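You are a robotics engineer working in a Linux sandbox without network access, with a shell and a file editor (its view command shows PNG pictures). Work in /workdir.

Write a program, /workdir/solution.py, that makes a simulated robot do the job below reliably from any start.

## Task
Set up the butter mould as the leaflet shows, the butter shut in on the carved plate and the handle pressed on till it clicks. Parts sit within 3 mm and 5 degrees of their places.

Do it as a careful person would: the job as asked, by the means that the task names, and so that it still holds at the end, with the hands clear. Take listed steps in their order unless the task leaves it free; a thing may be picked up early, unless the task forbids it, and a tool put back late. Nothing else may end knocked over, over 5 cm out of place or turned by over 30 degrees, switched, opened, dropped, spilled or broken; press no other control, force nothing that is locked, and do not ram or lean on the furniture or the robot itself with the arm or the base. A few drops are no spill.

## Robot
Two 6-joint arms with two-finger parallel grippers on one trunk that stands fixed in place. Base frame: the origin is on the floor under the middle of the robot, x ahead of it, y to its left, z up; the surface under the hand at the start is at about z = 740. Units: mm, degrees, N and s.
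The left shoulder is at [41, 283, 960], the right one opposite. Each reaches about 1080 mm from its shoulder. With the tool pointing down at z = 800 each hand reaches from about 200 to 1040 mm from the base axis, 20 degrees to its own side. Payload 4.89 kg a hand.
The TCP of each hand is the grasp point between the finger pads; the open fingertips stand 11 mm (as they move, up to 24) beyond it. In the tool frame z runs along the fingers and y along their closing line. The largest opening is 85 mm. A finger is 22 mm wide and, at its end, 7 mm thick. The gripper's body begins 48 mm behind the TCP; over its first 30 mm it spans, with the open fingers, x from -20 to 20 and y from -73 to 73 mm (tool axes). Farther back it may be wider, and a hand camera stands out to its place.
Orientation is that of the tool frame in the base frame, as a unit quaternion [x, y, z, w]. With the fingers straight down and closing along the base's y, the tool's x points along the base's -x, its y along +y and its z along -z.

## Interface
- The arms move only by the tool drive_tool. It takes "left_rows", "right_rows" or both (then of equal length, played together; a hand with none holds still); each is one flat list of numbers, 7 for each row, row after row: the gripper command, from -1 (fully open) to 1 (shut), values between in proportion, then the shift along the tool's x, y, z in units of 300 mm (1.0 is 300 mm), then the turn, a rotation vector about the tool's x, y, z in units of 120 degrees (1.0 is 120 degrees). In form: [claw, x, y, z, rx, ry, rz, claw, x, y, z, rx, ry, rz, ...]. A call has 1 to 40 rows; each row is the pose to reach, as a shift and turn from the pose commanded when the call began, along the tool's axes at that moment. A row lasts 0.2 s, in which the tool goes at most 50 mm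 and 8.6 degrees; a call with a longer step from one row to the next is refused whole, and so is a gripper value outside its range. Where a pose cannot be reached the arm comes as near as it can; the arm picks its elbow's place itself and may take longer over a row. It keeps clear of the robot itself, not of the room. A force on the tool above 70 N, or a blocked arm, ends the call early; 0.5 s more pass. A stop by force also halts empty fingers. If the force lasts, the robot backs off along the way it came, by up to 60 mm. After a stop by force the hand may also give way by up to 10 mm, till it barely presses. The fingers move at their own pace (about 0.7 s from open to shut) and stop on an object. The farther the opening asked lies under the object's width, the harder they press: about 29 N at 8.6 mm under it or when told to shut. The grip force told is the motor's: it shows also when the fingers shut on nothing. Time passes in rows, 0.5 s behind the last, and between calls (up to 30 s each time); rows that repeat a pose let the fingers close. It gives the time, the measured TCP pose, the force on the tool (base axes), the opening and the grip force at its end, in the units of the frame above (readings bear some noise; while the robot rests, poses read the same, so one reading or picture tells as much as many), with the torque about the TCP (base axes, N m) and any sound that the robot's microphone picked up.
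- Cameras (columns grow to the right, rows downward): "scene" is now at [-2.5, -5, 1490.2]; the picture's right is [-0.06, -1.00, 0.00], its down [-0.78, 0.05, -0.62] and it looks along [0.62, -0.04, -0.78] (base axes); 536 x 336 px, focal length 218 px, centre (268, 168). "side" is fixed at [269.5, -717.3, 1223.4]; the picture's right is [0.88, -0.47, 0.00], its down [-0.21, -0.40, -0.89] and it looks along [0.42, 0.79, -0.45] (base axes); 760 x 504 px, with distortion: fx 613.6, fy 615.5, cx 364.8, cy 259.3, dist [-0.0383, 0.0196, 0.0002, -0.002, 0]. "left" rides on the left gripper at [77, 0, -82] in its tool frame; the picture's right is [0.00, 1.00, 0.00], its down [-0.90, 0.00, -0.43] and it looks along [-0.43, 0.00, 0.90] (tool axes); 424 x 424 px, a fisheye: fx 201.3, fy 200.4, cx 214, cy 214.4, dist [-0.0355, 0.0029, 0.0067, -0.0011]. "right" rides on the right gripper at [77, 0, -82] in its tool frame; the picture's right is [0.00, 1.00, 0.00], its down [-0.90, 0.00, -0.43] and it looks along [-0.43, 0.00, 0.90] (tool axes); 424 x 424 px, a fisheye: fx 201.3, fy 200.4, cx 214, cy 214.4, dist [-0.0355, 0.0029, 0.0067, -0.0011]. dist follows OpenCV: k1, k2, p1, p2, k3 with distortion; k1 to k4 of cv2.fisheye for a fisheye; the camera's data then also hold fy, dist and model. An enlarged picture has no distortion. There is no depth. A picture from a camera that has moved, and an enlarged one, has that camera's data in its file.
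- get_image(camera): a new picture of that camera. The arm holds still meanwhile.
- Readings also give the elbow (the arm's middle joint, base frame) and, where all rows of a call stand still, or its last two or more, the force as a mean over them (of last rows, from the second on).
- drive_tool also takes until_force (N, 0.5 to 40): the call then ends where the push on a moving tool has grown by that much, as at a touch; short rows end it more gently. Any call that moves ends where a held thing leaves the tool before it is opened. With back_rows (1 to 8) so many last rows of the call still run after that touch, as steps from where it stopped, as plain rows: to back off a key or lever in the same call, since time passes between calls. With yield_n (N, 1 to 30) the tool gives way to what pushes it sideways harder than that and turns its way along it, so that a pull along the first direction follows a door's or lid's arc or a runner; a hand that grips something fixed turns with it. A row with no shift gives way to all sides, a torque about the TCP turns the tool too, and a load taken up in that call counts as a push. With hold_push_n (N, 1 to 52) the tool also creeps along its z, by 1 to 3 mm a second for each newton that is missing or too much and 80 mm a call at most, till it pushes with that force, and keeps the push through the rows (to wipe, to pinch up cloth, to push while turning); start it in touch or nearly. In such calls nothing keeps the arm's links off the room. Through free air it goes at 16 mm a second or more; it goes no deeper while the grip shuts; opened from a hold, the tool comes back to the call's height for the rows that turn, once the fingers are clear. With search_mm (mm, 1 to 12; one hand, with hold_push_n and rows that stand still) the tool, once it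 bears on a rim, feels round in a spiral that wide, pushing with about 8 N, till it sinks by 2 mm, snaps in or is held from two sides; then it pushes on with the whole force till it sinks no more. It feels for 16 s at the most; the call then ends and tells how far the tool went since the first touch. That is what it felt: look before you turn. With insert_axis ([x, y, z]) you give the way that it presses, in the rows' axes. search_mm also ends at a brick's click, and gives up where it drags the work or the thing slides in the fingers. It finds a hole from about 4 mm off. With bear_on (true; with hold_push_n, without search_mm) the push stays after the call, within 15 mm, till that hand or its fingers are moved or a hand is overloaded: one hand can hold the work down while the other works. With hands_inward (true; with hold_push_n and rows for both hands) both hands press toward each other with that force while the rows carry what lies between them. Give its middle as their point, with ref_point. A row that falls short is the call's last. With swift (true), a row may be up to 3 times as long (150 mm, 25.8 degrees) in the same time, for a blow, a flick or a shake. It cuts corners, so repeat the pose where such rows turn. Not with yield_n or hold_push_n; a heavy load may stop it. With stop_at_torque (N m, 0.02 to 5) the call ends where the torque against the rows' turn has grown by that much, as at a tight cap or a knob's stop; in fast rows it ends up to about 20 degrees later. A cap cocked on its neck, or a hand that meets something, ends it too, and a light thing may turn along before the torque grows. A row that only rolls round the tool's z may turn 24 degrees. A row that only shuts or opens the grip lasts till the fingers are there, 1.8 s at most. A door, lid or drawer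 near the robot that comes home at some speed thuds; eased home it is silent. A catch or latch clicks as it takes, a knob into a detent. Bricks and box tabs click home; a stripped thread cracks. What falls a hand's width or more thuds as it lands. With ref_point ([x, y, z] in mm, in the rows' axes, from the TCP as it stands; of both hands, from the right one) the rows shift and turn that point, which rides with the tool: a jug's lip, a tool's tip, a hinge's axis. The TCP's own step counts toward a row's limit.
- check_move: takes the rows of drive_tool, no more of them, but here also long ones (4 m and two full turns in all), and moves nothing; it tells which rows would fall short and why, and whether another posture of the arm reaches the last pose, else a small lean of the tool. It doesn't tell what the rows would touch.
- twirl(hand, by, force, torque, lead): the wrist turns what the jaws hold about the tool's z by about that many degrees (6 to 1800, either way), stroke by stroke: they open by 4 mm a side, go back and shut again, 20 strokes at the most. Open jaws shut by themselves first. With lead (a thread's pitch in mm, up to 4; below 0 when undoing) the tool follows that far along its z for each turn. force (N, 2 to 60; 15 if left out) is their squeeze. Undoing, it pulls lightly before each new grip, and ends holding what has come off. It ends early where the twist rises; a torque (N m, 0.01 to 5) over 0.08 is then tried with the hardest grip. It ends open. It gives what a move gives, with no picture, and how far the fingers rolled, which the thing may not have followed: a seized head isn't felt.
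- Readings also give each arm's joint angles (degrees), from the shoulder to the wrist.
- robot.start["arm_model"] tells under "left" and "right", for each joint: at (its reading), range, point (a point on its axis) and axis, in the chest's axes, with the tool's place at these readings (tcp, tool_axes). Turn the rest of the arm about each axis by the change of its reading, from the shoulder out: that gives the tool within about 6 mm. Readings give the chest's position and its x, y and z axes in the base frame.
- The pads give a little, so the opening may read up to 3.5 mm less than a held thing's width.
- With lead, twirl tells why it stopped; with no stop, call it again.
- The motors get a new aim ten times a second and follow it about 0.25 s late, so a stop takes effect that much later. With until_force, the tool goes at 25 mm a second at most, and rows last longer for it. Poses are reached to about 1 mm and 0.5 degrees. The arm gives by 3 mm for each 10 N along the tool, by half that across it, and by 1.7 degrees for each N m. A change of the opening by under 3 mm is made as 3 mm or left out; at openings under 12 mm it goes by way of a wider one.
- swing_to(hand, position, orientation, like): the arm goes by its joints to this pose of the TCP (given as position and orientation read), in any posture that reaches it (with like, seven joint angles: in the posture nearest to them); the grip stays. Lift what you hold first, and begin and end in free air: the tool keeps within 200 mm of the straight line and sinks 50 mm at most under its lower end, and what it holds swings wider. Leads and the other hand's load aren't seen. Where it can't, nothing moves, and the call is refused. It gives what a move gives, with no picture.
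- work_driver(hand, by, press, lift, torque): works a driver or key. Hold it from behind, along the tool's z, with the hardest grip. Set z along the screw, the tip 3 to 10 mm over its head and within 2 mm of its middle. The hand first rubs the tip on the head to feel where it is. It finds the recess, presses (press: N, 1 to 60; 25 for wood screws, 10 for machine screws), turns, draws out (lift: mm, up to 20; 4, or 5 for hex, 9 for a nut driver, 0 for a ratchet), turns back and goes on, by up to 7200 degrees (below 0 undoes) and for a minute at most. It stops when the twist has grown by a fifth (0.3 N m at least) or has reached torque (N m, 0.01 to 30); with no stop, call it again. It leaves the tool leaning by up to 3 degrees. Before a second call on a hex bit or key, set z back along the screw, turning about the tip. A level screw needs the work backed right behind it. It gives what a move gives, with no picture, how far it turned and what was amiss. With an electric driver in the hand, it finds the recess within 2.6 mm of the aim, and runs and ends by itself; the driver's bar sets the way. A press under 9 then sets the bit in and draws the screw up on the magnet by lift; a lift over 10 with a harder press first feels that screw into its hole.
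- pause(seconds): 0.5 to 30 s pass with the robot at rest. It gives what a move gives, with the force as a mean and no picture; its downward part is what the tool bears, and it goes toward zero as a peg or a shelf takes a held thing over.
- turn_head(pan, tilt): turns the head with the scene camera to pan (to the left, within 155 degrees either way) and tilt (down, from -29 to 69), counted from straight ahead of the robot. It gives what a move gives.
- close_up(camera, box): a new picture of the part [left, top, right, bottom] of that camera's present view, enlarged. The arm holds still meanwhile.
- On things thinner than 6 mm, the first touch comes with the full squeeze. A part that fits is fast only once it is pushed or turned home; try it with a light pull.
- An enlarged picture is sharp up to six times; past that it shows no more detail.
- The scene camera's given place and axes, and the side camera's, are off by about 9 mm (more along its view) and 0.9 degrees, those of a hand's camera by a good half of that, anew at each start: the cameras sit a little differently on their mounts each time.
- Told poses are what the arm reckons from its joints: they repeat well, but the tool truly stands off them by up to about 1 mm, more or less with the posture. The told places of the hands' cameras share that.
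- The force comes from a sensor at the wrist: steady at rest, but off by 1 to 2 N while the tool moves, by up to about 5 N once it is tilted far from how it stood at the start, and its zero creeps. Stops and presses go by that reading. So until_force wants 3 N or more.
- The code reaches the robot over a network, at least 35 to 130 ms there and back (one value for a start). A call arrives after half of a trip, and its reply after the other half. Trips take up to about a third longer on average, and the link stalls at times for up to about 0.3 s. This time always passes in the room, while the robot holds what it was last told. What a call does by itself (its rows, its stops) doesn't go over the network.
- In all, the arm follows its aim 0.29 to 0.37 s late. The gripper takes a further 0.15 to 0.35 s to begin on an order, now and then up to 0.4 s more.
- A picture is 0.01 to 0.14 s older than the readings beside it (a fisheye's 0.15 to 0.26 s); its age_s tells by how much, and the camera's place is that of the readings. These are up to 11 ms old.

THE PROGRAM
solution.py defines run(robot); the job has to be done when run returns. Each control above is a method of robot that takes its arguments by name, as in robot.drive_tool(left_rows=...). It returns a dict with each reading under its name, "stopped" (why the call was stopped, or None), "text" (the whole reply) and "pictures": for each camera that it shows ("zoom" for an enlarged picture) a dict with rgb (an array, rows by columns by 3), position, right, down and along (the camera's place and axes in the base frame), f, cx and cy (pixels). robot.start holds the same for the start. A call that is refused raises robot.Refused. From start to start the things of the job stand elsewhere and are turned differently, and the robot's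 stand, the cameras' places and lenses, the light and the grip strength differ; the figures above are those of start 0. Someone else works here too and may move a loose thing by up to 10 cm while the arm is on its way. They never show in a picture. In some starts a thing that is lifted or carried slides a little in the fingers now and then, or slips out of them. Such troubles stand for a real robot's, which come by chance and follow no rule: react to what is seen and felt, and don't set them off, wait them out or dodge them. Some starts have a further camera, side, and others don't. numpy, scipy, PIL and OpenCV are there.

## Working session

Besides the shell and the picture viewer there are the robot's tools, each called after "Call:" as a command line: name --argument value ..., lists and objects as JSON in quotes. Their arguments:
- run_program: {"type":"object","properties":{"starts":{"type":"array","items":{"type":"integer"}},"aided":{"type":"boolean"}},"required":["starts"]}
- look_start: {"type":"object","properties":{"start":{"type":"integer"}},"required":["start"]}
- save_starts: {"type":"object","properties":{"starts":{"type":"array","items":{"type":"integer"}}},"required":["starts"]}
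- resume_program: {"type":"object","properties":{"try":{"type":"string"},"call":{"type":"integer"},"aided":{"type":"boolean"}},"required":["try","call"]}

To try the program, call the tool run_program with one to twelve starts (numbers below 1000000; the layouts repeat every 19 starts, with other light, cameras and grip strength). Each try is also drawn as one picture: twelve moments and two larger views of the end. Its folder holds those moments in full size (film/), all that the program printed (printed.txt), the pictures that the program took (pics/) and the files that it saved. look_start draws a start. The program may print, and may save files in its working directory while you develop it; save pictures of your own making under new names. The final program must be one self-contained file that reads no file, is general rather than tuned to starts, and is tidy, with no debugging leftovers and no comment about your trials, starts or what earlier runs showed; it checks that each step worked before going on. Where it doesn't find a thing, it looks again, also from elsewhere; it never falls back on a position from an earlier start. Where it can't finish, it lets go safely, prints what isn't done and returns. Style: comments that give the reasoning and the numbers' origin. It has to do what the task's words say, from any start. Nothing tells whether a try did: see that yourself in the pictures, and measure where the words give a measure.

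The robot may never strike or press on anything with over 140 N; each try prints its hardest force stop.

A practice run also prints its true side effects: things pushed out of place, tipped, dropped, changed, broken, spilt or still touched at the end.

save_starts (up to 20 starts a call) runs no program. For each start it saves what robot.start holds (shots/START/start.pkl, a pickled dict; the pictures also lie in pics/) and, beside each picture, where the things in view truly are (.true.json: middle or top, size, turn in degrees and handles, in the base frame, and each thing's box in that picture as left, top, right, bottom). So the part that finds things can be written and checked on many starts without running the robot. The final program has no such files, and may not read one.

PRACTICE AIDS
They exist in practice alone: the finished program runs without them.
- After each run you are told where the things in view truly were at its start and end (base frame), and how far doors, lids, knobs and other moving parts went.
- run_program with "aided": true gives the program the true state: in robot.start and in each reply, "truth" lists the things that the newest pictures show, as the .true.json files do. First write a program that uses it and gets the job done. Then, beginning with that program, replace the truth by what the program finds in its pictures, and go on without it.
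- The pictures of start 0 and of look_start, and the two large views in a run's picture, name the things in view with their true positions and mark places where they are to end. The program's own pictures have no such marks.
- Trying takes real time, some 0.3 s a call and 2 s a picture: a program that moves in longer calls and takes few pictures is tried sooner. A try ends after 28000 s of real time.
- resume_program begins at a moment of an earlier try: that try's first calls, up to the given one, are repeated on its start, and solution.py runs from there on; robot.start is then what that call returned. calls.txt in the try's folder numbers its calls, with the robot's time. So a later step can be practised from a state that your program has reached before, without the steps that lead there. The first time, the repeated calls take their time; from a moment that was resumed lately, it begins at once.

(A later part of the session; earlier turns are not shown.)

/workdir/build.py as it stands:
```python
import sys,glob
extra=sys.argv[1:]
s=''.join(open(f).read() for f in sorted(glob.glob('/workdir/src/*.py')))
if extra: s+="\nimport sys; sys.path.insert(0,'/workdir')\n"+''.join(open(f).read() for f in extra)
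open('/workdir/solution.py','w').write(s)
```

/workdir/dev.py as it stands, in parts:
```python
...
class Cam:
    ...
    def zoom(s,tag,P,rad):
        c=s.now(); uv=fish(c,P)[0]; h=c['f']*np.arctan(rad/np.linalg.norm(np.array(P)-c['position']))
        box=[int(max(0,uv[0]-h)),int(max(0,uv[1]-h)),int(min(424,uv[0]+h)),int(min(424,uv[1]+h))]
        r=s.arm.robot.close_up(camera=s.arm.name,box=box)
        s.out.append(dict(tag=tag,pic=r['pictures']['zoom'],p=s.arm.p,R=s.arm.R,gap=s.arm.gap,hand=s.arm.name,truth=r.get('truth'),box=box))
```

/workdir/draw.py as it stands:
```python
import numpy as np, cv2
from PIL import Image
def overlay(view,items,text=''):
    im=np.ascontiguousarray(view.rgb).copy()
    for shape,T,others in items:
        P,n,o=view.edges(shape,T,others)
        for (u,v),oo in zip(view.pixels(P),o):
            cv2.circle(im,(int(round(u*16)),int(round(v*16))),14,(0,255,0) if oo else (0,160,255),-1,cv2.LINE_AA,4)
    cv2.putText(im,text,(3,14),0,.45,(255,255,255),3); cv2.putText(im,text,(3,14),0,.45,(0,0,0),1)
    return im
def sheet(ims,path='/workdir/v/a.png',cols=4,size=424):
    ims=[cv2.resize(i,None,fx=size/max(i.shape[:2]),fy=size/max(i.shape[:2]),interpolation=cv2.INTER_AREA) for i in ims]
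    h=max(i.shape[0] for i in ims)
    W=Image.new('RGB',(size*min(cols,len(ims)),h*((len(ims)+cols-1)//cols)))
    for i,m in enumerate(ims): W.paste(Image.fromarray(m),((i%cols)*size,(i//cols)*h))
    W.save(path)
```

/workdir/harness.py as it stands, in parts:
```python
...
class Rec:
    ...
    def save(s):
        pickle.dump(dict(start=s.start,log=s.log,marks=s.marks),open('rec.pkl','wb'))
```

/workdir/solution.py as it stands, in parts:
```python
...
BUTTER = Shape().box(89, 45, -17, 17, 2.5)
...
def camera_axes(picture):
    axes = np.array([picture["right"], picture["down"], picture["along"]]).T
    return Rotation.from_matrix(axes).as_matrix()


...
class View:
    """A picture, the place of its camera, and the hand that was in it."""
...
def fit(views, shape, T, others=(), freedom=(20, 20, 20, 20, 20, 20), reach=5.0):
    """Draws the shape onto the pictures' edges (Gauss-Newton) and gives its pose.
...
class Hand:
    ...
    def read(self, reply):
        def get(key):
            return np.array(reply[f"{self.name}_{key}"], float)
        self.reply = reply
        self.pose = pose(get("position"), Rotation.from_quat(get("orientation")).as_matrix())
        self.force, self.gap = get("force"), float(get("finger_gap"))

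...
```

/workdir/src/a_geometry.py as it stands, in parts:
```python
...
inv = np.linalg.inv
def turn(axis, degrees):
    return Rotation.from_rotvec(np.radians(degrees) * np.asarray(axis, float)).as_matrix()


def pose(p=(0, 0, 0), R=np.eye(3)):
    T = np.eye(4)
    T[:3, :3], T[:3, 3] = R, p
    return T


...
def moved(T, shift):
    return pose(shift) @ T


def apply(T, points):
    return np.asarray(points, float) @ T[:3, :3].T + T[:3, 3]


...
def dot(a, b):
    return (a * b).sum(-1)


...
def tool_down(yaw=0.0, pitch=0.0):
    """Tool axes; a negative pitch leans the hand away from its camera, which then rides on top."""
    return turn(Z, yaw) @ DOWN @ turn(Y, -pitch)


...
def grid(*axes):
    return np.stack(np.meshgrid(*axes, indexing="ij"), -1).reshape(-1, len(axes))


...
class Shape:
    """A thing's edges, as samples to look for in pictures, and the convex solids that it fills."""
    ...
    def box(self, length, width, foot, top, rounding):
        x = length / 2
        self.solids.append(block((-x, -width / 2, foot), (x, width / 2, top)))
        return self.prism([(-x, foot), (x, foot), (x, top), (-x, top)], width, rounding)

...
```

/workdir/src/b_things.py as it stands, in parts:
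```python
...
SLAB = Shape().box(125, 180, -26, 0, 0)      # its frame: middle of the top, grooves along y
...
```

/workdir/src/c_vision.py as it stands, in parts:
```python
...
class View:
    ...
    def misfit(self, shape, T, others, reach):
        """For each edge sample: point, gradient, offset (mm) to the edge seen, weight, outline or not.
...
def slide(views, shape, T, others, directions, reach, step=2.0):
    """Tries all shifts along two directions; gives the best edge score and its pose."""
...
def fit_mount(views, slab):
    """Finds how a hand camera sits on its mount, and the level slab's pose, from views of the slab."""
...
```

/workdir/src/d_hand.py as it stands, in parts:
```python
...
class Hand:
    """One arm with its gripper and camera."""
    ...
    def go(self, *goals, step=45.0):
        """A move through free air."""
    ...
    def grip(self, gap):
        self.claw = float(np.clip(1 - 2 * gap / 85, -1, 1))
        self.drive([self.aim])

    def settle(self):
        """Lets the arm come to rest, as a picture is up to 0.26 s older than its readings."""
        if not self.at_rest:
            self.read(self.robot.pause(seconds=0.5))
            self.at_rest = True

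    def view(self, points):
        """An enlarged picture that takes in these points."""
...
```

```bash
cd /workdir; cut -c1-170 runs/006_start0/printed.txt | head -90
```

```text
left mount [ 2.34  6.72 -2.37  0.44 -0.3   0.12] slab [ 0.13 -0.21  1.32 -0.   -0.   -0.1 ] 0.7682926829268293
right mount [-1.08  1.95 -3.19  0.65  0.1   0.41] slab [-0.35 -0.79  1.3  -0.    0.   -0.36] 0.774390243902439
== carved plate call 35 t 51.7
 first [ 575.34 -236.63  762.43   -1.21    0.25   72.64] 1.0 {'name': 'carved plate', 'centre': [576.0, -236.0, 761.0], 'size': [90.0, 46.0, 18.0], 'yaw': -107.0, 'tilt':
 second [ 575.58 -236.5   762.15   -1.44    0.04   72.71] 1.0 1.0
 grip False 46.4 [ 0.  -0.1  0.3] 28.4
 inhand [-0.21  0.17  0.97  0.53  0.21 -0.32] 1.0 46.4 [ 0.8 -0.3 -1. ]
 inhand [-0.1   0.05  0.8   0.84  0.43 -0.56] 1.0 46.4 [ 0.7 -0.2 -0.1]
 slab [0.12 0.55 0.1  0.   0.   0.04] 1.0
 hover [ 0.4   0.01 -0.01 -0.27 -0.3  -0.16]
 down False [-0.21 -0.28  0.51 -0.21  0.02  0.08] [ 1.  -0.8  5.6] [-0.05, -0.08, 0.0]
 done [-0.26 -0.24  1.24 -0.18  0.96  0.26] 1.0
== long mould side call 57 t 27.8
 first [605.34 149.81 787.01  -0.22  -0.05  89.9 ] 0.964204961603338 None
 second [605.19 149.83 787.18  -0.12  -0.01  89.87] 0.9544690064709596 0.9525366966877509
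 grip False 10.1 [ 0.4 -0.3  0.2] 28.3
 inhand [-0.1   0.15  0.91  0.07 -0.37 -0.12] 0.94 10.1 [ 0.1 -0.8 -1.3]
 inhand [ 0.16  0.12  0.88  0.15 -0.56 -0.16] 0.98 10.1 [ 0.3 -0.4 -0.1]
 slab [ 0.01  0.15 -0.08 -0.    0.    0.01] 1.0
 hover [ 0.32 -0.02  0.18 -0.15 -0.4   0.15]
 down False [-0.26  0.02  0.72  0.07 -0.32 -0.15] [-0.5 -1.4  6.5] [0.31, 0.05, 0.03]
 done [-0.66  0.2   0.4   0.37  0.37 -0.04] 0.9259259259259259
== long mould side call 80 t 117.3
 first [545.08 149.93 786.87   0.08  -0.01  89.91] 0.9679536145142834 None
 second [545.06 149.96 786.95   0.11   0.04  89.89] 0.9675807760219381 0.9507451940465856
 grip False 10.1 [ 0.7 -0.4  0.8] 29.0
 inhand [ 0.13  0.03  0.42 -0.23  0.24 -0.03] 0.83 10.1 [ 0.3  0.  -1.1]
 inhand [-0.91 -0.11  0.23 -0.29  0.82 -0.09] 0.92 10.1 [ 0.3  0.  -0.6]
 slab [ 0.04  0.1  -0.12  0.    0.   -0.02] 1.0
 hover [-0.17  0.61 -0.6   0.21 -0.07  0.05]
   [97] stopped in row 6 (left hand): the force on the tool changed by as much as was asked; the commanded pose now lies on the row's line, as far along as the tool got
 down True [-2.11  0.24  5.31 -0.13  0.33 -0.13] [ 0.6 -4.3  1. ] [-0.17, 0.03, 0.05]
 done [-0.46  0.43  0.35  0.18  0.28  0.09] 0.9498764178074828
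== short mould end call 102 t 148.2
 first [670.08 149.85 781.39  -0.66   0.1   89.76] 0.9545454545454546 None
 second [670.11 149.83 780.72   0.16  -0.28  89.94] 0.9393939393939394 1.0
 grip False 10.1 [0.7 0.  0. ] 28.7
 inhand [-1.53 -0.17 -3.92 -0.09  1.26  0.1 ] 0.93 10.1 [ 0.6 -0.4 -1. ]
 inhand [-2.22 -0.02  0.63 -0.18  0.73 -0.07] 0.96 10.1 [0.9 0.  0. ]
 slab [ 0.27 -0.09 -0.07 -0.   -0.    0.01] 1.0
 hover [-0.31  2.87 -0.22  0.18  0.27  0.09]
   [119] stopped in row 15 (left hand): the force on the tool changed by as much as was asked; the commanded pose now lies on the row's line, as far along as the tool got
 down True [ 0.22  2.59 26.45 -0.18  0.38 -0.1 ] [0.2 0.3 0.5] [-0.05, 0.08, 0.0]
 done [-0.2   1.17  0.05  0.57  0.11  0.19] 0.12680185577015818
== short mould end call 124 t 181.5
 first [730.55 149.97 780.71  -0.39  -0.02  89.89] 0.9696969696969697 None
 second [729.95 149.86 781.44   0.01   0.01  89.85] 0.9696969696969697 1.0
 grip False 10.1 [ 1.  -0.1  0.8] 28.9
 inhand [ 1.19 -0.33 -7.47 -0.08  1.3  -0.05] 0.89 10.1 [ 0.5  0.1 -0.5]
 inhand [ 0.43 -0.15 -2.73 -0.27  0.9  -0.17] 0.96 10.1 [ 0.6 -0.6  0.2]
 slab [-0.03 -0.05 -0.18  0.   -0.   -0.01] 1.0
 hover [ 0.47  0.16 -0.53 -0.19 -0.01 -0.28]
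 down False [-0.44  0.1  -0.88  0.07  0.1   0.28] [0.9 0.  2.6] [-0.05, 0.16, 0.0]
 done [-0.47  0.44  0.02 -0.03  0.26  0.31] 0.9882352941176471
== cold butter pat call 146 t 88.0
 first [ 446.62 -267.59  757.44   -1.63    0.48   89.43] 1.0 {'name': 'cold butter pat', 'centre': [447.0, -267.0, 757.0], 'size': [89.0, 45.0, 34.0], 'yaw': -90.0, 'tilt
 second [ 446.53 -267.44  757.79   -0.56   -0.05   89.56] 1.0 1.0
 grip False 30.4 [0.1 0.7 3.4] 25.3
 inhand [ 0.8   0.28 -0.54 -0.11  0.55 -0.21] 0.46 30.0 [ 0.3  1.  -1.5]
 inhand [ 0.96  0.3  -1.91 -0.13 -1.87 -0.36] 0.61 30.0 [ 0.3  0.9 -0.6]
 slab [0.39 0.33 0.11 0.   0.   0.02] 0.8408992266414141
 hover [ 0.1   1.52  0.15 -0.1  -0.16 -0.14]
 down False [-0.07  1.54 21.66  0.03 -0.08  0.14] [ 0.4  1.5 -0.6] [-0.19, 0.03, 0.0]
 done [ 0.11 -1.5  -2.83 -0.38 -0.01 -0.05] 0.8888679638243558
== mould presser call 169 t 250.1
 first [727.58  -9.7  771.7    0.09   0.27  51.12] 0.9803921568627451 {'name': 'mould presser', 'centre': [728.0, -9.0, 771.0], 'size': [90.0, 46.0, 38.0], 'yaw': -129.0,
 second [727.65  -9.6  771.94   0.31   0.25  51.14] 0.9901960784313726 0.9428821304469432
 grip False 46.4 [0.3 0.8 0.5] 28.9
 inhand [ 1.17  0.12  0.89 -0.16 -0.22  0.01] 0.96 46.4 [ 0.6  0.8 -0.5]
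 inhand [ 1.16  0.16  0.79 -0.15 -0.33  0.03] 0.96 46.4 [ 0.5  0.7 -0.2]
 slab [ 0.5   0.45  0.06  0.   -0.    0.01] 1.0
 hover [ 0.38  0.95  0.38 -0.34 -0.16 -0.07]
 down False [-0.5   0.82 -1.58  0.26  0.08  0.06] [0.3 1.  3.2] [-0.2, 0.05, 0.0]
 done [-0.89  0.57  0.57 -0.14  0.56 -0.16] 0.9223086178957761
== presser handle call 191 t 281.0
 first [ 692.33 -252.65  773.69   -0.2    -0.6     1.77] 0.9076923076923077 {'name': 'presser handle', 'centre': [693.0, -252.0, 773.0], 'size': [38.0, 38.0, 42.0], 'yaw'
 second [ 692.39 -252.49  774.1    -0.12   -0.52    0.25] 0.8769230769230769 0.9732741117477417
 grip False 37.6 [0.6 0.8 0.7] 28.5
 inhand [ 0.69 -0.03  1.52 -0.05 -1.1   0.  ] 0.93 37.6 [ 0.2  0.7 -0.7]
 inhand [ 0.65 -0.02  1.54 -0.16 -1.23  0.01] 0.93 37.6 [0.3 0.8 0.4]
 slab [ 0.38 -0.11  0.24 -0.   -0.    0.07] 1.0
 hover [1.34 0.23 0.74 0.05 0.03 0.04]
 down False [-0.82  0.36 -0.11  0.06 -0.08 -0.04] [0.  0.3 6.3] [-0.08, -0.06, 0.03]
 push 15 [-0.43  0.11 -2.61  0.18 -0.31  0.07] [-0.1  1.5 13.8]
   [211] heard: snap
 push 25 [ 0.11  0.11 -8.71  0.18 -0.43 -0.16] [-0.2 -0.3 20.5]
 push 35 [ -0.13   0.08 -29.71  -0.17  -0.31  -0.04] [-0.8 -1.6 19.3]
 inhand [ 7.55  0.11 12.04 -0.07  0.5   0.  ] 0.68 36.9 [-0.6 -1.  19.3]
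Traceback (most recent call last):
  File "solution.py", line 515, in run
```

View /workdir/runs/006_start0/film.png

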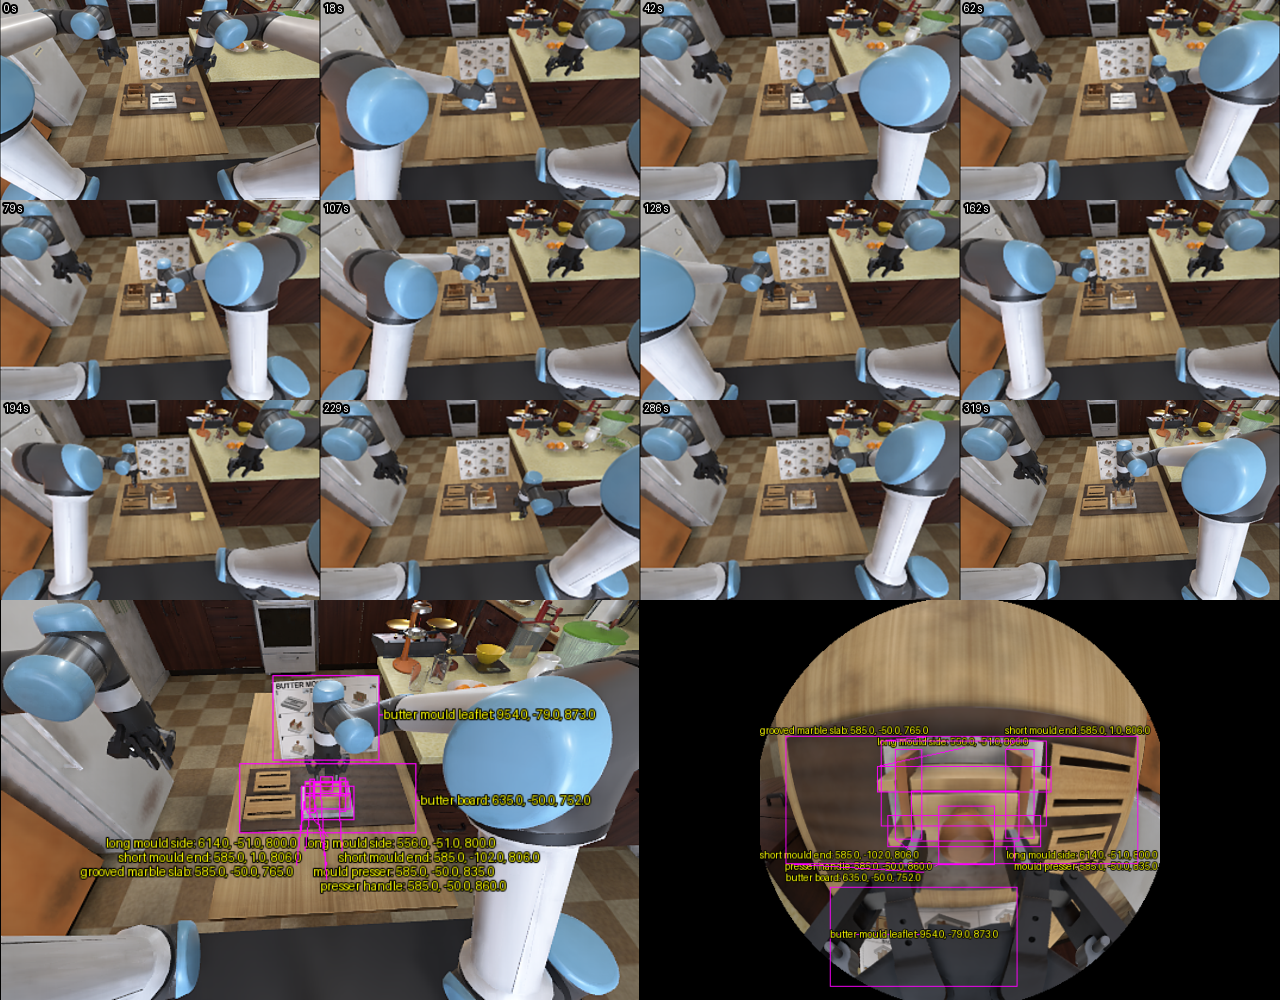

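```bash
cd /workdir
cat > load.py <<'EOF'
import pickle,time,glob,sys
for f in sorted(glob.glob('/workdir/src/*.py')): exec(open(f).read())
from draw import *
np.set_printoptions(precision=2,suppress=True,linewidth=200)
def eul(T): return np.r_[T[:3,3],Rotation.from_matrix(T[:3,:3]).as_euler('xyz',degrees=True)]
def rec(n): return pickle.load(open(glob.glob(f'/workdir/runs/{n}*/rec.pkl')[0],'rb'))
def mview(r,m): return View(r['log'][m['call']-1][2]['pictures']['zoom'],m['camera'],m['hand'])
EOF
cat > t4.py <<'EOF'
exec(open('load.py').read())
r=rec('006'); ims=[]
for m in r['marks']:
    if ('butter' in m['tag'] or 'handle' in m['tag'] or 'presser' in m['tag']) and m['tag'].split()[0] in('inhand','done'): ims.append(mview(r,m).rgb)
sheet(ims[1:3]+ims[5:6]+ims[-1:],cols=4,size=380)
last=None;n=0
for name,kw,rep in r['log']:
    if name=='pause': last=rep
    if name=='close_up' and kw['camera']=='right':
        h=kw['camera']; p=rep['pictures']['zoom']; Rq=Rotation.from_quat(last[h+'_orientation']).as_matrix(); Rc=camera_axes(p)
        M=camera_axes(dict(right=[0,1,0],down=[-.9028,0,-.43],along=[-.43,0,.9028])); Rt=Rc@M.T
        n+=1
        if n<5 or n%3==0: print(np.array(last[h+'_position']),p['position']-last[h+'_position']-Rt@[77,0,-82],np.degrees(Rotation.from_matrix(Rt@Rq.T).as_rotvec()))
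EOF
python3 t4.py
```

```text
[584.7 -49.7 907.7] [-0.24 -1.54 -1.23] [-0.04  0.03  0.05]
[584.4 -50.1 878.3] [-0.41 -1.54 -0.83] [-0.1  -0.04  0.01]
[585.  -49.8 868. ] [-0.41 -1.16 -1.11] [-0.02  0.02  0.03]
[584.9 -49.7 877.9] [-0.63 -1.01 -1.16] [-0.05  0.03  0.06]
[ 644.7  -89.7 1067.7] [-0.26 -1.49 -1.34] [-0.01 -0.05 -0.01]
[ 644.7  -89.7 1067.7] [-0.25 -1.49 -1.34] [-0.01 -0.05 -0.01]
[ 574.1 -236.   818. ] [-0.78 -1.29 -1.3 ] [-0.06  0.02  0.07]
[584.3 -50.3 820. ] [-0.37 -1.65 -1.06] [ 0.02 -0.07 -0.01]
[ 443.  -267.3  820.8] [-0.48 -0.88 -0.97] [-0.04 -0.04 -0.02]
[583.7 -52.  891.7] [-0.66 -1.29 -1.03] [-0.06  0.04  0.1 ]
[726.4  -9.3 820. ] [-0.6  -1.19 -1.57] [-0.03 -0.02 -0.02]
[583.7 -51.8 878.9] [-0.57 -1.17 -1.05] [-0.03 -0.03 -0.05]
[ 691.1 -252.7  841. ] [-0.59 -0.99 -0.99] [-0.01 -0.01  0.03]
[583.6 -50.6 913.6] [-0.44 -1.68 -1.29] [-0.03  0.01  0.12]
```

View /workdir/v/a.png

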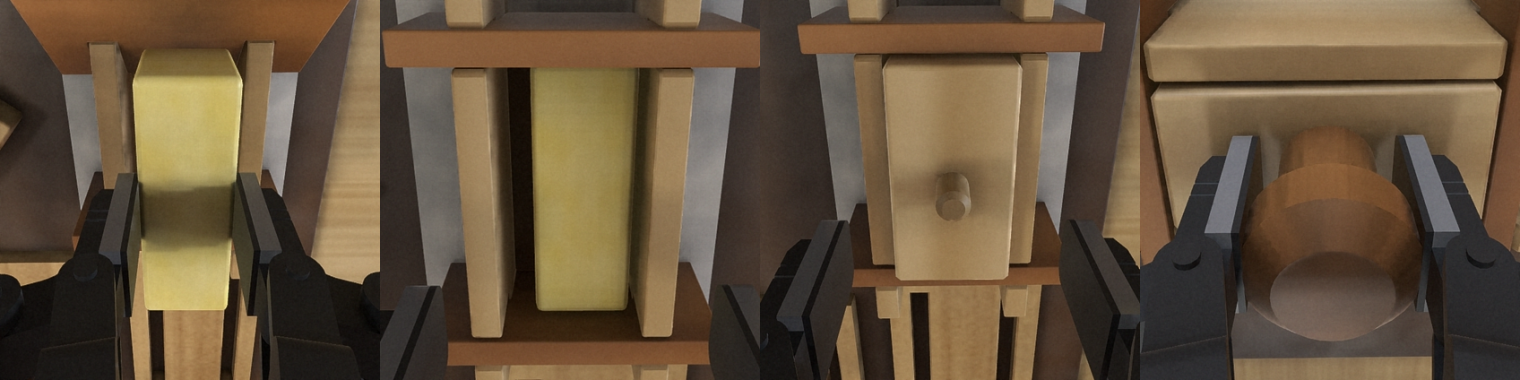

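```bash
cd /workdir; cat > exp2.py <<'EOF'
np.set_printoptions(precision=2,suppress=True,linewidth=200)
def eul(T): return np.r_[T[:3,3],Rotation.from_matrix(T[:3,:3]).as_euler('xyz',degrees=True)]
def run(robot):
    import harness,pickle
    old=pickle.load(open('/workdir/runs/006_start0/rec.pkl','rb'))
    robot=harness.Rec(robot); now=robot.start; robot.start=old['start']
    h=Hand(robot,'right'); h.read(robot.pause(seconds=.5)); h.aim=h.pose
    def sh(t): print(t,'gap',h.gap,'grip',h.reply['right_finger_force'],'F',h.force,h.pose[:3,3])
    up=lambda T,z: pose((T[0,3],T[1,3],z),T[:3,:3])
    def over(T): h.go(up(h.aim,930),up(T,930),T)
    def sync():
        h.settle(); goal=h.aim; h.aim=h.pose; return goal
    B=pose((446.7,-267.5,774.4-9+21.7),tool_down(90)); h.claw=1-2*62/85
    over(moved(B,(0,0,10))); sync(); h.go(B); h.settle(); sh('open')
    for g in (44.5,44,43.5,43,42.5,42):
        h.grip(g); h.settle(); sh(g)
        h.go(moved(B,(0,0,6))); h.settle(); sh('  lifted'); h.go(B)
        h.grip(52)
    h.grip(42.5); h.settle(); sh('take')
    over(pose((584.6,-50.5,850+21.7+25),tool_down(90))); h.settle(); sh('over'); h.view(h.pose[:3,3]+grid((-40,40),(-60,60),(0,-60)))
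    sync(); h.go(pose((584.6,-50.5,835.9+21.7),tool_down(90)),step=5); h.settle(); sh('in'); h.grip(58); h.go(moved(h.aim,(0,0,40)));h.view(h.pose[:3,3]+grid((-40,40),(-60,60),(-40,-90)))
    robot.save()
EOF
python3 build.py exp2.py; sed -n 143,150p runs/006_start0/calls.txt
cat > t5.py <<'EOF'
exec(open('load.py').read())
r=rec('006'); V=[mview(r,m) for m in r['marks'] if m['tag']=='cal']; ims=[]
for W in (V[:4],V[4:]):
    d,S=fit_mount(W,pose((585,-50,778))); print(eul(d),eul(S))
    for v in W:
        P,g,off,w,o=v.misfit(SLAB,S,(),1.5); L=apply(inv(S),P); print('  f',v.lens['f'],end=' ')
        for nm,k in (('x-',L[:,0]<-62),('x+',L[:,0]>62),('y-',L[:,1]<-89.5),('y+',L[:,1]>89.5)):
            for z,kk in (('top',L[:,2]>-.1),('bot',L[:,2]<-25.9)):
                q=k&kk
                if q.sum()>3: print(nm,z,'%.2f/%.1f'%(np.median(off[q]*np.sign(dot(g[q],P[q]-S[:3,3]))),w[q].mean()),end=' | ')
        print()
        ims.append(overlay(v,[(SLAB,S,())]))
sheet(ims[4:],size=400)
EOF
python3 t5.py
```

```text
143 212.1 s drive_tool
144 213.5 s drive_tool
145 214.6 s pause
146 214.7 s close_up
147 217.8 s drive_tool
148 220.8 s drive_tool
149 221.9 s pause
150 222.0 s close_up
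[ 2.34  6.72 -2.37  0.44 -0.3   0.12] [585.13 -50.21 779.32  -0.    -0.    -0.1 ]
  f 375.7 x- bot 0.04/1.0 | x+ top 0.03/1.0 | y- top 0.02/1.0 | y+ top 0.06/1.0 | 
  f 254.6 x- top 0.09/1.0 | x+ top 0.10/1.0 | y- top 0.04/1.0 | y+ bot -1.75/0.6 | 
  f 170.3 x- top 0.87/1.0 | x- bot 0.00/1.0 | x+ top -0.17/1.0 | y- top -0.04/1.0 | y+ top -0.02/1.0 | 
  f 253.3 x- top 0.01/1.0 | x+ top 0.02/1.0 | y- bot -1.35/1.0 | y+ top -0.23/1.0 | 
[-1.08  1.95 -3.19  0.65  0.1   0.41] [584.65 -50.79 779.3   -0.     0.    -0.36]
  f 373.3 x- bot -0.01/1.0 | x+ top 0.09/1.0 | y- top 0.05/1.0 | y+ top 0.18/1.0 | 
  f 252.6 x- top 0.21/1.0 | x+ top -0.03/1.0 | y- top -0.04/1.0 | y+ bot 0.81/1.0 | 
  f 166.6 x- top 0.78/1.0 | x- bot -0.14/1.0 | x+ top -0.39/1.0 | y- top -0.14/1.0 | y+ top -0.05/1.0 | 
  f 250.5 x- top 0.04/1.0 | x+ top 0.04/1.0 | y- bot 0.08/1.0 | y+ top -0.22/1.0 | 
```

Call:
resume_program --try "006_start0" --call 147

```text
start 0: the program ran to its end; ended at 284 s after 52 calls; force stops 0; side effects: mould butter broken; picture: runs/007_start0/film.png
truly, at the start (base frame, mm): carved plate middle [576.0, -236.0, 761.0], turned -107.0 degrees; long mould side middle [545.0, 150.0, 786.0], turned -90.0 degrees; short mould end middle [670.0, 150.0, 780.0], turned -90.0 degrees; long mould side middle [605.0, 150.0, 786.0], turned -90.0 degrees; short mould end middle [730.0, 150.0, 780.0], turned -90.0 degrees; cold butter pat middle [447.0, -267.0, 757.0], turned -90.0 degrees; mould presser middle [728.0, -9.0, 771.0], turned -129.0 degrees; presser handle middle [693.0, -252.0, 773.0], turned -82.0 degrees; grooved marble slab middle [585.0, -50.0, 765.0], turned -90.0 degrees; butter board middle [635.0, -50.0, 752.0], turned -90.0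 degrees
truly, at the end (base frame, mm): carved plate middle [585.0, -50.0, 779.0], turned -90.0 degrees; long mould side middle [556.0, -50.0, 800.0], turned -90.0 degrees; short mould end middle [585.0, -98.0, 830.0], turned -180.0 degrees; long mould side middle [614.0, -50.0, 800.0], turned -90.0 degrees; short mould end middle [584.0, 1.0, 806.0], turned -180.0 degrees; cold butter pat middle [447.0, -267.0, 757.0], turned -90.0 degrees; mould presser middle [728.0, -9.0, 771.0], turned -129.0 degrees; presser handle middle [693.0, -252.0, 773.0], turned -82.0 degrees; grooved marble slab middle [585.0, -50.0, 765.0], turned -90.0 degrees; butter board middle [635.0, -50.0, 752.0], turned -90.0 degrees; butter mould leaflet middle [954.0, -79.0, 873.0], turned -86.0 degrees; pastry board middle [630.0, -50.0, 534.0], turned -90.0 degrees
open gap 63.3 grip 0.0 F [0.3 0.7 0.4] [ 447.3 -267.3  786.9]
44.5 gap 44.8 grip 0.8 F [-0.3  0.1  0.7] [ 447.2 -267.3  787. ]
  lifted gap 44.5 grip 0.0 F [ 0.6  0.6 -0.4] [ 447.3 -267.2  792.9]
44 gap 44.5 grip 1.0 F [0.3 0.7 0.6] [ 447.4 -267.3  787. ]
  lifted gap 44.1 grip 1.2 F [ 0.3  0.8 -0.9] [ 447.4 -267.3  792.4]
43.5 gap 44.1 grip 2.5 F [0.1 1.  0.9] [ 447.4 -267.3  787.4]
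  lifted gap 44.1 grip 1.5 F [ 0.4  0.4 -1.5] [ 447.2 -267.5  792.9]
43 gap 43.5 grip 2.0 F [0.5 0.7 1.1] [ 447.4 -267.4  787.2]
  lifted gap 43.5 grip 2.4 F [ 0.3  0.3 -1.2] [ 447.3 -267.4  792.6]
42.5 gap 43.5 grip 2.6 F [0.1 0.6 1.5] [ 447.2 -267.4  787.7]
  lifted gap 43.5 grip 2.2 F [ 0.4  0.4 -1. ] [ 447.2 -267.5  792.5]
42 gap 43.1 grip 4.6 F [0.2 0.6 2. ] [ 447.  -267.2  787.5]
  lifted gap 43.1 grip 3.8 F [ 0.1  0.5 -1.3] [ 447.1 -267.5  792.2]
   [42] stopped in row 1 (right hand): the held thing left the tool; the commanded pose is now the measured one
take gap 42.4 grip 0.0 F [0.1 0.8 1.1] [ 447.2 -267.4  786.7]
over gap 42.4 grip 0.1 F [0.2 0.5 0.5] [584.6 -50.6 896.8]
in gap 42.4 grip 0.0 F [0.4 0.4 0.9] [584.9 -50.6 857.8]
```

View /workdir/v/a.png

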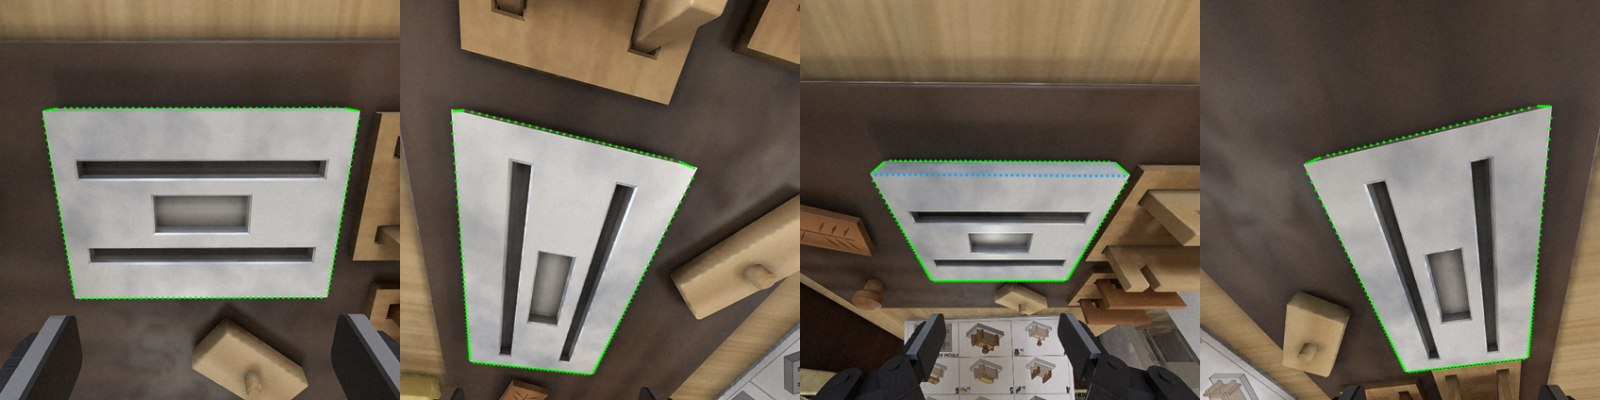

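```bash
cd /workdir
cat > exp3.py <<'EOF'
np.set_printoptions(precision=2,suppress=True,linewidth=200)
def run(robot):
    import harness
    robot=harness.Rec(robot); t=robot.truth['cold butter pat'][-1]; c=np.array(t['centre'])
    g={447:44.3,834:43.7,638:43.0,715:42.0}[int(c[0])]
    h=Hand(robot,'right')
    def sh(t): print(t,'gap',h.gap,'grip',h.reply['right_finger_force'],'F',h.force,h.pose[:3,3])
    yaw=(t['yaw']+90)%180-90
    B=pose(c+(0,0,17-9+21.7),tool_down(yaw)); h.claw=1-2*62/85
    def pic():
        v=h.view(c+grid((-55,55),(-55,55),(-17,17))); robot.marks.append(dict(tag='b',call=len(robot.log),camera=v.camera,hand=v.hand,T=pose(c,turn(Z,yaw))))
    h.go(moved(B,(0,0,150)),moved(B,(0,0,40))); pic(); h.go(B,step=10); h.grip(g+3.5); sh('pre'); h.grip(g); sh(g)
    h.go(moved(B,(0,0,30)),step=10); sh('up'); pic()
    h.go(moved(B,(0,0,100)),moved(B,(-50,80,100)),moved(B,(0,0,100)),moved(B,(0,0,30))); sh('back'); pic()
    h.go(B,step=10); sh('down'); h.grip(62); h.go(moved(B,(0,0,40))); pic()
    robot.save()
EOF
python3 build.py exp3.py
```

```text
(no output)
```

Call:
run_program --starts '[0,2,3,6]' --aided true

```text
start 0: the program ran to its end; ended at 22 s after 17 calls; force stops 0; side effects: none; picture: runs/008_start0/film.png
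truly, at the start (base frame, mm): carved plate middle [576.0, -236.0, 761.0], turned -107.0 degrees; long mould side middle [545.0, 150.0, 786.0], turned -90.0 degrees; short mould end middle [670.0, 150.0, 780.0], turned -90.0 degrees; long mould side middle [605.0, 150.0, 786.0], turned -90.0 degrees; short mould end middle [730.0, 150.0, 780.0], turned -90.0 degrees; cold butter pat middle [447.0, -267.0, 757.0], turned -90.0 degrees; mould presser middle [728.0, -9.0, 771.0], turned -129.0 degrees; presser handle middle [693.0, -252.0, 773.0], turned -82.0 degrees; grooved marble slab middle [585.0, -50.0, 765.0], turned -90.0 degrees; butter board middle [635.0, -50.0, 752.0], turned -90.0 degrees
truly, at the end (base frame, mm): carved plate middle [576.0, -236.0, 761.0], turned -107.0 degrees; long mould side middle [545.0, 150.0, 786.0], turned -90.0 degrees; short mould end middle [670.0, 150.0, 780.0], turned -90.0 degrees; long mould side middle [605.0, 150.0, 786.0], turned -90.0 degrees; short mould end middle [730.0, 150.0, 780.0], turned -90.0 degrees; cold butter pat middle [447.0, -267.0, 757.0], turned -90.0 degrees; mould presser middle [728.0, -9.0, 771.0], turned -129.0 degrees; presser handle middle [693.0, -252.0, 773.0], turned -82.0 degrees; grooved marble slab middle [585.0, -50.0, 765.0], turned -90.0 degrees; butter board middle [635.0, -50.0, 752.0], turned -90.0 degrees; pastry board middle [630.0, -50.0, 534.0], turned -90.0 degrees; gingerbread roof panel middle [757.0, -298.0, 544.0], turned 0.0 degrees
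pre gap 48.5 grip 0.1 F [ 0.  -0.4  0.6] [ 446.6 -267.2  786.6]
44.3 gap 44.8 grip 0.6 F [ 0.  -0.2  0.8] [ 446.6 -267.2  786.7]
up gap 44.5 grip 0.1 F [-0.1 -0.3 -0.3] [ 446.7 -267.2  816.2]
back gap 44.5 grip 0.1 F [-0.1 -0.1  0.7] [ 446.5 -267.3  816.6]
down gap 44.8 grip 1.0 F [1.1 0.1 1.2] [ 446.7 -267.4  787.4]

start 2: the program ran to its end; ended at 20 s after 17 calls; force stops 0; side effects: none; picture: runs/008_start2/film.png
truly, at the start (base frame, mm): carved plate middle [696.0, -134.0, 761.0], turned 168.0 degrees; long mould side middle [745.0, 250.0, 786.0], turned -90.0 degrees; short mould end middle [870.0, 250.0, 780.0], turned -90.0 degrees; long mould side middle [805.0, 250.0, 786.0], turned -90.0 degrees; short mould end middle [930.0, 250.0, 780.0], turned -90.0 degrees; cold butter pat middle [834.0, -92.0, 769.0], turned 14.0 degrees; mould presser middle [951.0, -215.0, 771.0], turned 180.0 degrees; presser handle middle [895.0, 13.0, 773.0], turned -144.0 degrees; grooved marble slab middle [785.0, 50.0, 765.0], turned -90.0 degrees; butter board middle [835.0, 50.0, 752.0], turned -90.0 degrees
truly, at the end (base frame, mm): carved plate middle [696.0, -134.0, 761.0], turned 168.0 degrees; long mould side middle [745.0, 250.0, 786.0], turned -90.0 degrees; short mould end middle [870.0, 250.0, 780.0], turned -90.0 degrees; long mould side middle [805.0, 250.0, 786.0], turned -90.0 degrees; short mould end middle [930.0, 250.0, 780.0], turned -90.0 degrees; cold butter pat middle [834.0, -91.0, 769.0], turned 14.0 degrees; mould presser middle [951.0, -215.0, 771.0], turned 180.0 degrees; presser handle middle [895.0, 13.0, 773.0], turned -144.0 degrees; grooved marble slab middle [785.0, 50.0, 765.0], turned -90.0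 degrees; butter board middle [835.0, 50.0, 752.0], turned -90.0 degrees; pastry board middle [830.0, 50.0, 534.0], turned -90.0 degrees; butter mould leaflet middle [1177.0, 116.0, 873.0], turned -86.0 degrees
pre gap 47.3 grip 0.1 F [ 0.  -0.2  0.2] [833.6 -91.4 798.8]
   [6] stopped in row 1 (right hand): the held thing left the tool; the commanded pose is now the measured one
43.7 gap 45.6 grip 0.2 F [-0.1  0.1  0.1] [833.7 -91.5 798.5]
up gap 45.6 grip 0.1 F [-0.1 -0.1 -0.8] [833.7 -91.6 828.5]
back gap 45.6 grip 0.2 F [-0.3 -0.3  0.3] [834.7 -92.2 829.3]
down gap 45.6 grip 0.1 F [ 0.1 -0.3  0.5] [834.2 -92.1 798.2]

start 3: the program ran to its end; ended at 22 s after 17 calls; force stops 0; side effects: none; picture: runs/008_start3/film.png
truly, at the start (base frame, mm): carved plate middle [761.0, -299.0, 761.0], turned -34.0 degrees; long mould side middle [745.0, 150.0, 786.0], turned -90.0 degrees; short mould end middle [870.0, 150.0, 780.0], turned -90.0 degrees; long mould side middle [805.0, 150.0, 786.0], turned -90.0 degrees; short mould end middle [930.0, 150.0, 780.0], turned -90.0 degrees; cold butter pat middle [638.0, -160.0, 757.0], turned 104.0 degrees; mould presser middle [947.0, -268.0, 771.0], turned 120.0 degrees; presser handle middle [963.0, -173.0, 773.0], turned 47.0 degrees; grooved marble slab middle [785.0, -50.0, 765.0], turned -90.0 degrees; butter board middle [835.0, -50.0, 752.0], turned -90.0 degrees
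truly, at the end (base frame, mm): carved plate middle [761.0, -299.0, 761.0], turned -34.0 degrees; long mould side middle [745.0, 150.0, 786.0], turned -90.0 degrees; short mould end middle [870.0, 150.0, 780.0], turned -90.0 degrees; long mould side middle [805.0, 150.0, 786.0], turned -90.0 degrees; short mould end middle [930.0, 150.0, 780.0], turned -90.0 degrees; cold butter pat middle [638.0, -160.0, 757.0], turned 104.0 degrees; mould presser middle [947.0, -268.0, 771.0], turned 120.0 degrees; presser handle middle [963.0, -173.0, 773.0], turned 47.0 degrees; grooved marble slab middle [785.0, -50.0, 765.0], turned -90.0 degrees; butter board middle [835.0, -50.0, 752.0], turned -90.0 degrees; pastry board middle [830.0, -50.0, 534.0], turned -90.0 degrees; gingerbread figure middle [720.0, 153.0, 567.0], turned -90.0 degrees
pre gap 46.4 grip 0.1 F [ 0.5 -0.3  0.4] [ 637.9 -160.1  787.1]
43.0 gap 43.9 grip 1.8 F [0.4 0.1 0.7] [ 637.9 -160.1  787.3]
up gap 43.9 grip 1.8 F [ 0.   0.  -1.8] [ 638.  -160.2  816.9]
back gap 43.9 grip 1.6 F [ 0.4  0.1 -1.1] [ 638.5 -159.9  817.3]
down gap 43.9 grip 2.5 F [-0.4 -0.5  0.7] [ 637.9 -160.   787.3]

start 6: the program crashed; ended at 17 s after 13 calls; force stops 0; side effects: mould butter is still touched; picture: runs/008_start6/film.png
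truly, at the start (base frame, mm): carved plate middle [607.0, -226.0, 761.0], turned -52.0 degrees; long mould side middle [645.0, 250.0, 786.0], turned -90.0 degrees; short mould end middle [770.0, 250.0, 780.0], turned -90.0 degrees; long mould side middle [705.0, 250.0, 786.0], turned -90.0 degrees; short mould end middle [830.0, 250.0, 780.0], turned -90.0 degrees; cold butter pat middle [715.0, -135.0, 769.0], turned -90.0 degrees; mould presser middle [833.0, -40.0, 771.0], turned -98.0 degrees; presser handle middle [829.0, 50.0, 773.0], turned 12.0 degrees; grooved marble slab middle [685.0, 50.0, 765.0], turned -90.0 degrees; butter board middle [735.0, 50.0, 752.0], turned -90.0 degrees
truly, at the end (base frame, mm): carved plate middle [607.0, -226.0, 761.0], turned -52.0 degrees; long mould side middle [645.0, 250.0, 786.0], turned -90.0 degrees; short mould end middle [770.0, 250.0, 780.0], turned -90.0 degrees; long mould side middle [705.0, 250.0, 786.0], turned -90.0 degrees; short mould end middle [830.0, 250.0, 780.0], turned -90.0 degrees; cold butter pat middle [715.0, -135.0, 769.0], turned -90.0 degrees; mould presser middle [833.0, -40.0, 771.0], turned -98.0 degrees; presser handle middle [829.0, 50.0, 773.0], turned 12.0 degrees; grooved marble slab middle [685.0, 50.0, 765.0], turned -90.0 degrees; butter board middle [735.0, 50.0, 752.0], turned -90.0 degrees; chocolate chimney middle [658.0, -158.0, 552.0], turned -90.0 degrees; peppermint stick middle [660.0, -235.0, 567.0], turned -90.0 degrees; pointed tree half middle [590.0, -218.0, 579.0], turned -90.0 degrees; gingerbread roof panel middle [747.0, -198.0, 544.0], turned 0.0 degrees; gingerbread roof panel middle [857.0, -198.0, 544.0], turned 0.0 degrees; pastry board middle [730.0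, 50.0, 534.0], turned -90.0 degrees
pre gap 45.2 grip 0.1 F [0.2 0.1 0.5] [ 714.9 -134.4  798.3]
42.0 gap 43.2 grip 5.4 F [-0.3 -0.3  2.6] [ 714.8 -134.6  799.4]
up gap 42.9 grip 4.5 F [ 0.  -0.1 -1.7] [ 715.2 -134.6  828.9]
back gap 42.9 grip 4.5 F [ 0.1 -0.3 -1.1] [ 715.4 -135.   828.5]
   [13] stopped in row 3 (right hand): the held thing left the tool; the commanded pose is now the measured one
Traceback (most recent call last):
  File "solution.py", line 521, in run
    h.go(B,step=10); sh('down'); h.grip(62); h.go(moved(B,(0,0,40))); pic()
    ~~~~^^^^^^^^^^^
  File "solution.py", line 472, in go
    raise Trouble(f"the {self.name} hand was stopped on its way: {self.reply['stopped']}")
<run_path>.Trouble: the right hand was stopped on its way: stopped in row 3 (right hand): the held thing left the tool; the commanded pose is now the measured one
```

```bash
cd /workdir; cat > t6.py <<'EOF'
exec(open('load.py').read())
import json
ims=[]
for n in ('008_start3','008_start6'):
    for f in sorted(glob.glob(f'runs/{n}/pics/*zoom.png')): ims.append(np.array(Image.open(f)))
ims.append(np.array(Image.open(sorted(glob.glob('runs/007_start0/film/*'))[-1]).convert('RGB')))
sheet(ims,size=330)
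r=rec('008_start3')
for m in r['marks']:
    v=mview(r,m); out=[]
    T=m['T']; T=max([slide([v],BUTTER,moved(T,(0,0,z)),(),(X,Y),14) for z in (0,30)],key=lambda a:a[0])[1]
    for w in (42,43,44,44.5,45,45.5):
        B=Shape().box(89,w,-17,17,2.5); T1=fit([v],B,T); P,g,off,wt,o=v.misfit(B,T1,(),1.5); out.append((w,round(float(np.abs(off[o]).mean()),2)))
    print(out)
EOF
python3 t6.py; ls runs/007_start0/pics | tail -4
```

```text
[(42, 0.17), (43, 0.17), (44, 0.18), (44.5, 0.18), (45, 0.08), (45.5, 0.06)]
[(42, 0.28), (43, 0.15), (44, 0.04), (44.5, 0.08), (45, 0.15), (45.5, 0.23)]
[(42, 0.13), (43, 0.15), (44, 0.05), (44.5, 0.07), (45, 0.24), (45.5, 0.12)]
[(42, 0.16), (43, 0.13), (44, 0.11), (44.5, 0.16), (45, 0.05), (45.5, 0.08)]
227_zoom.json
227_zoom.png
234_zoom.json
234_zoom.png
```

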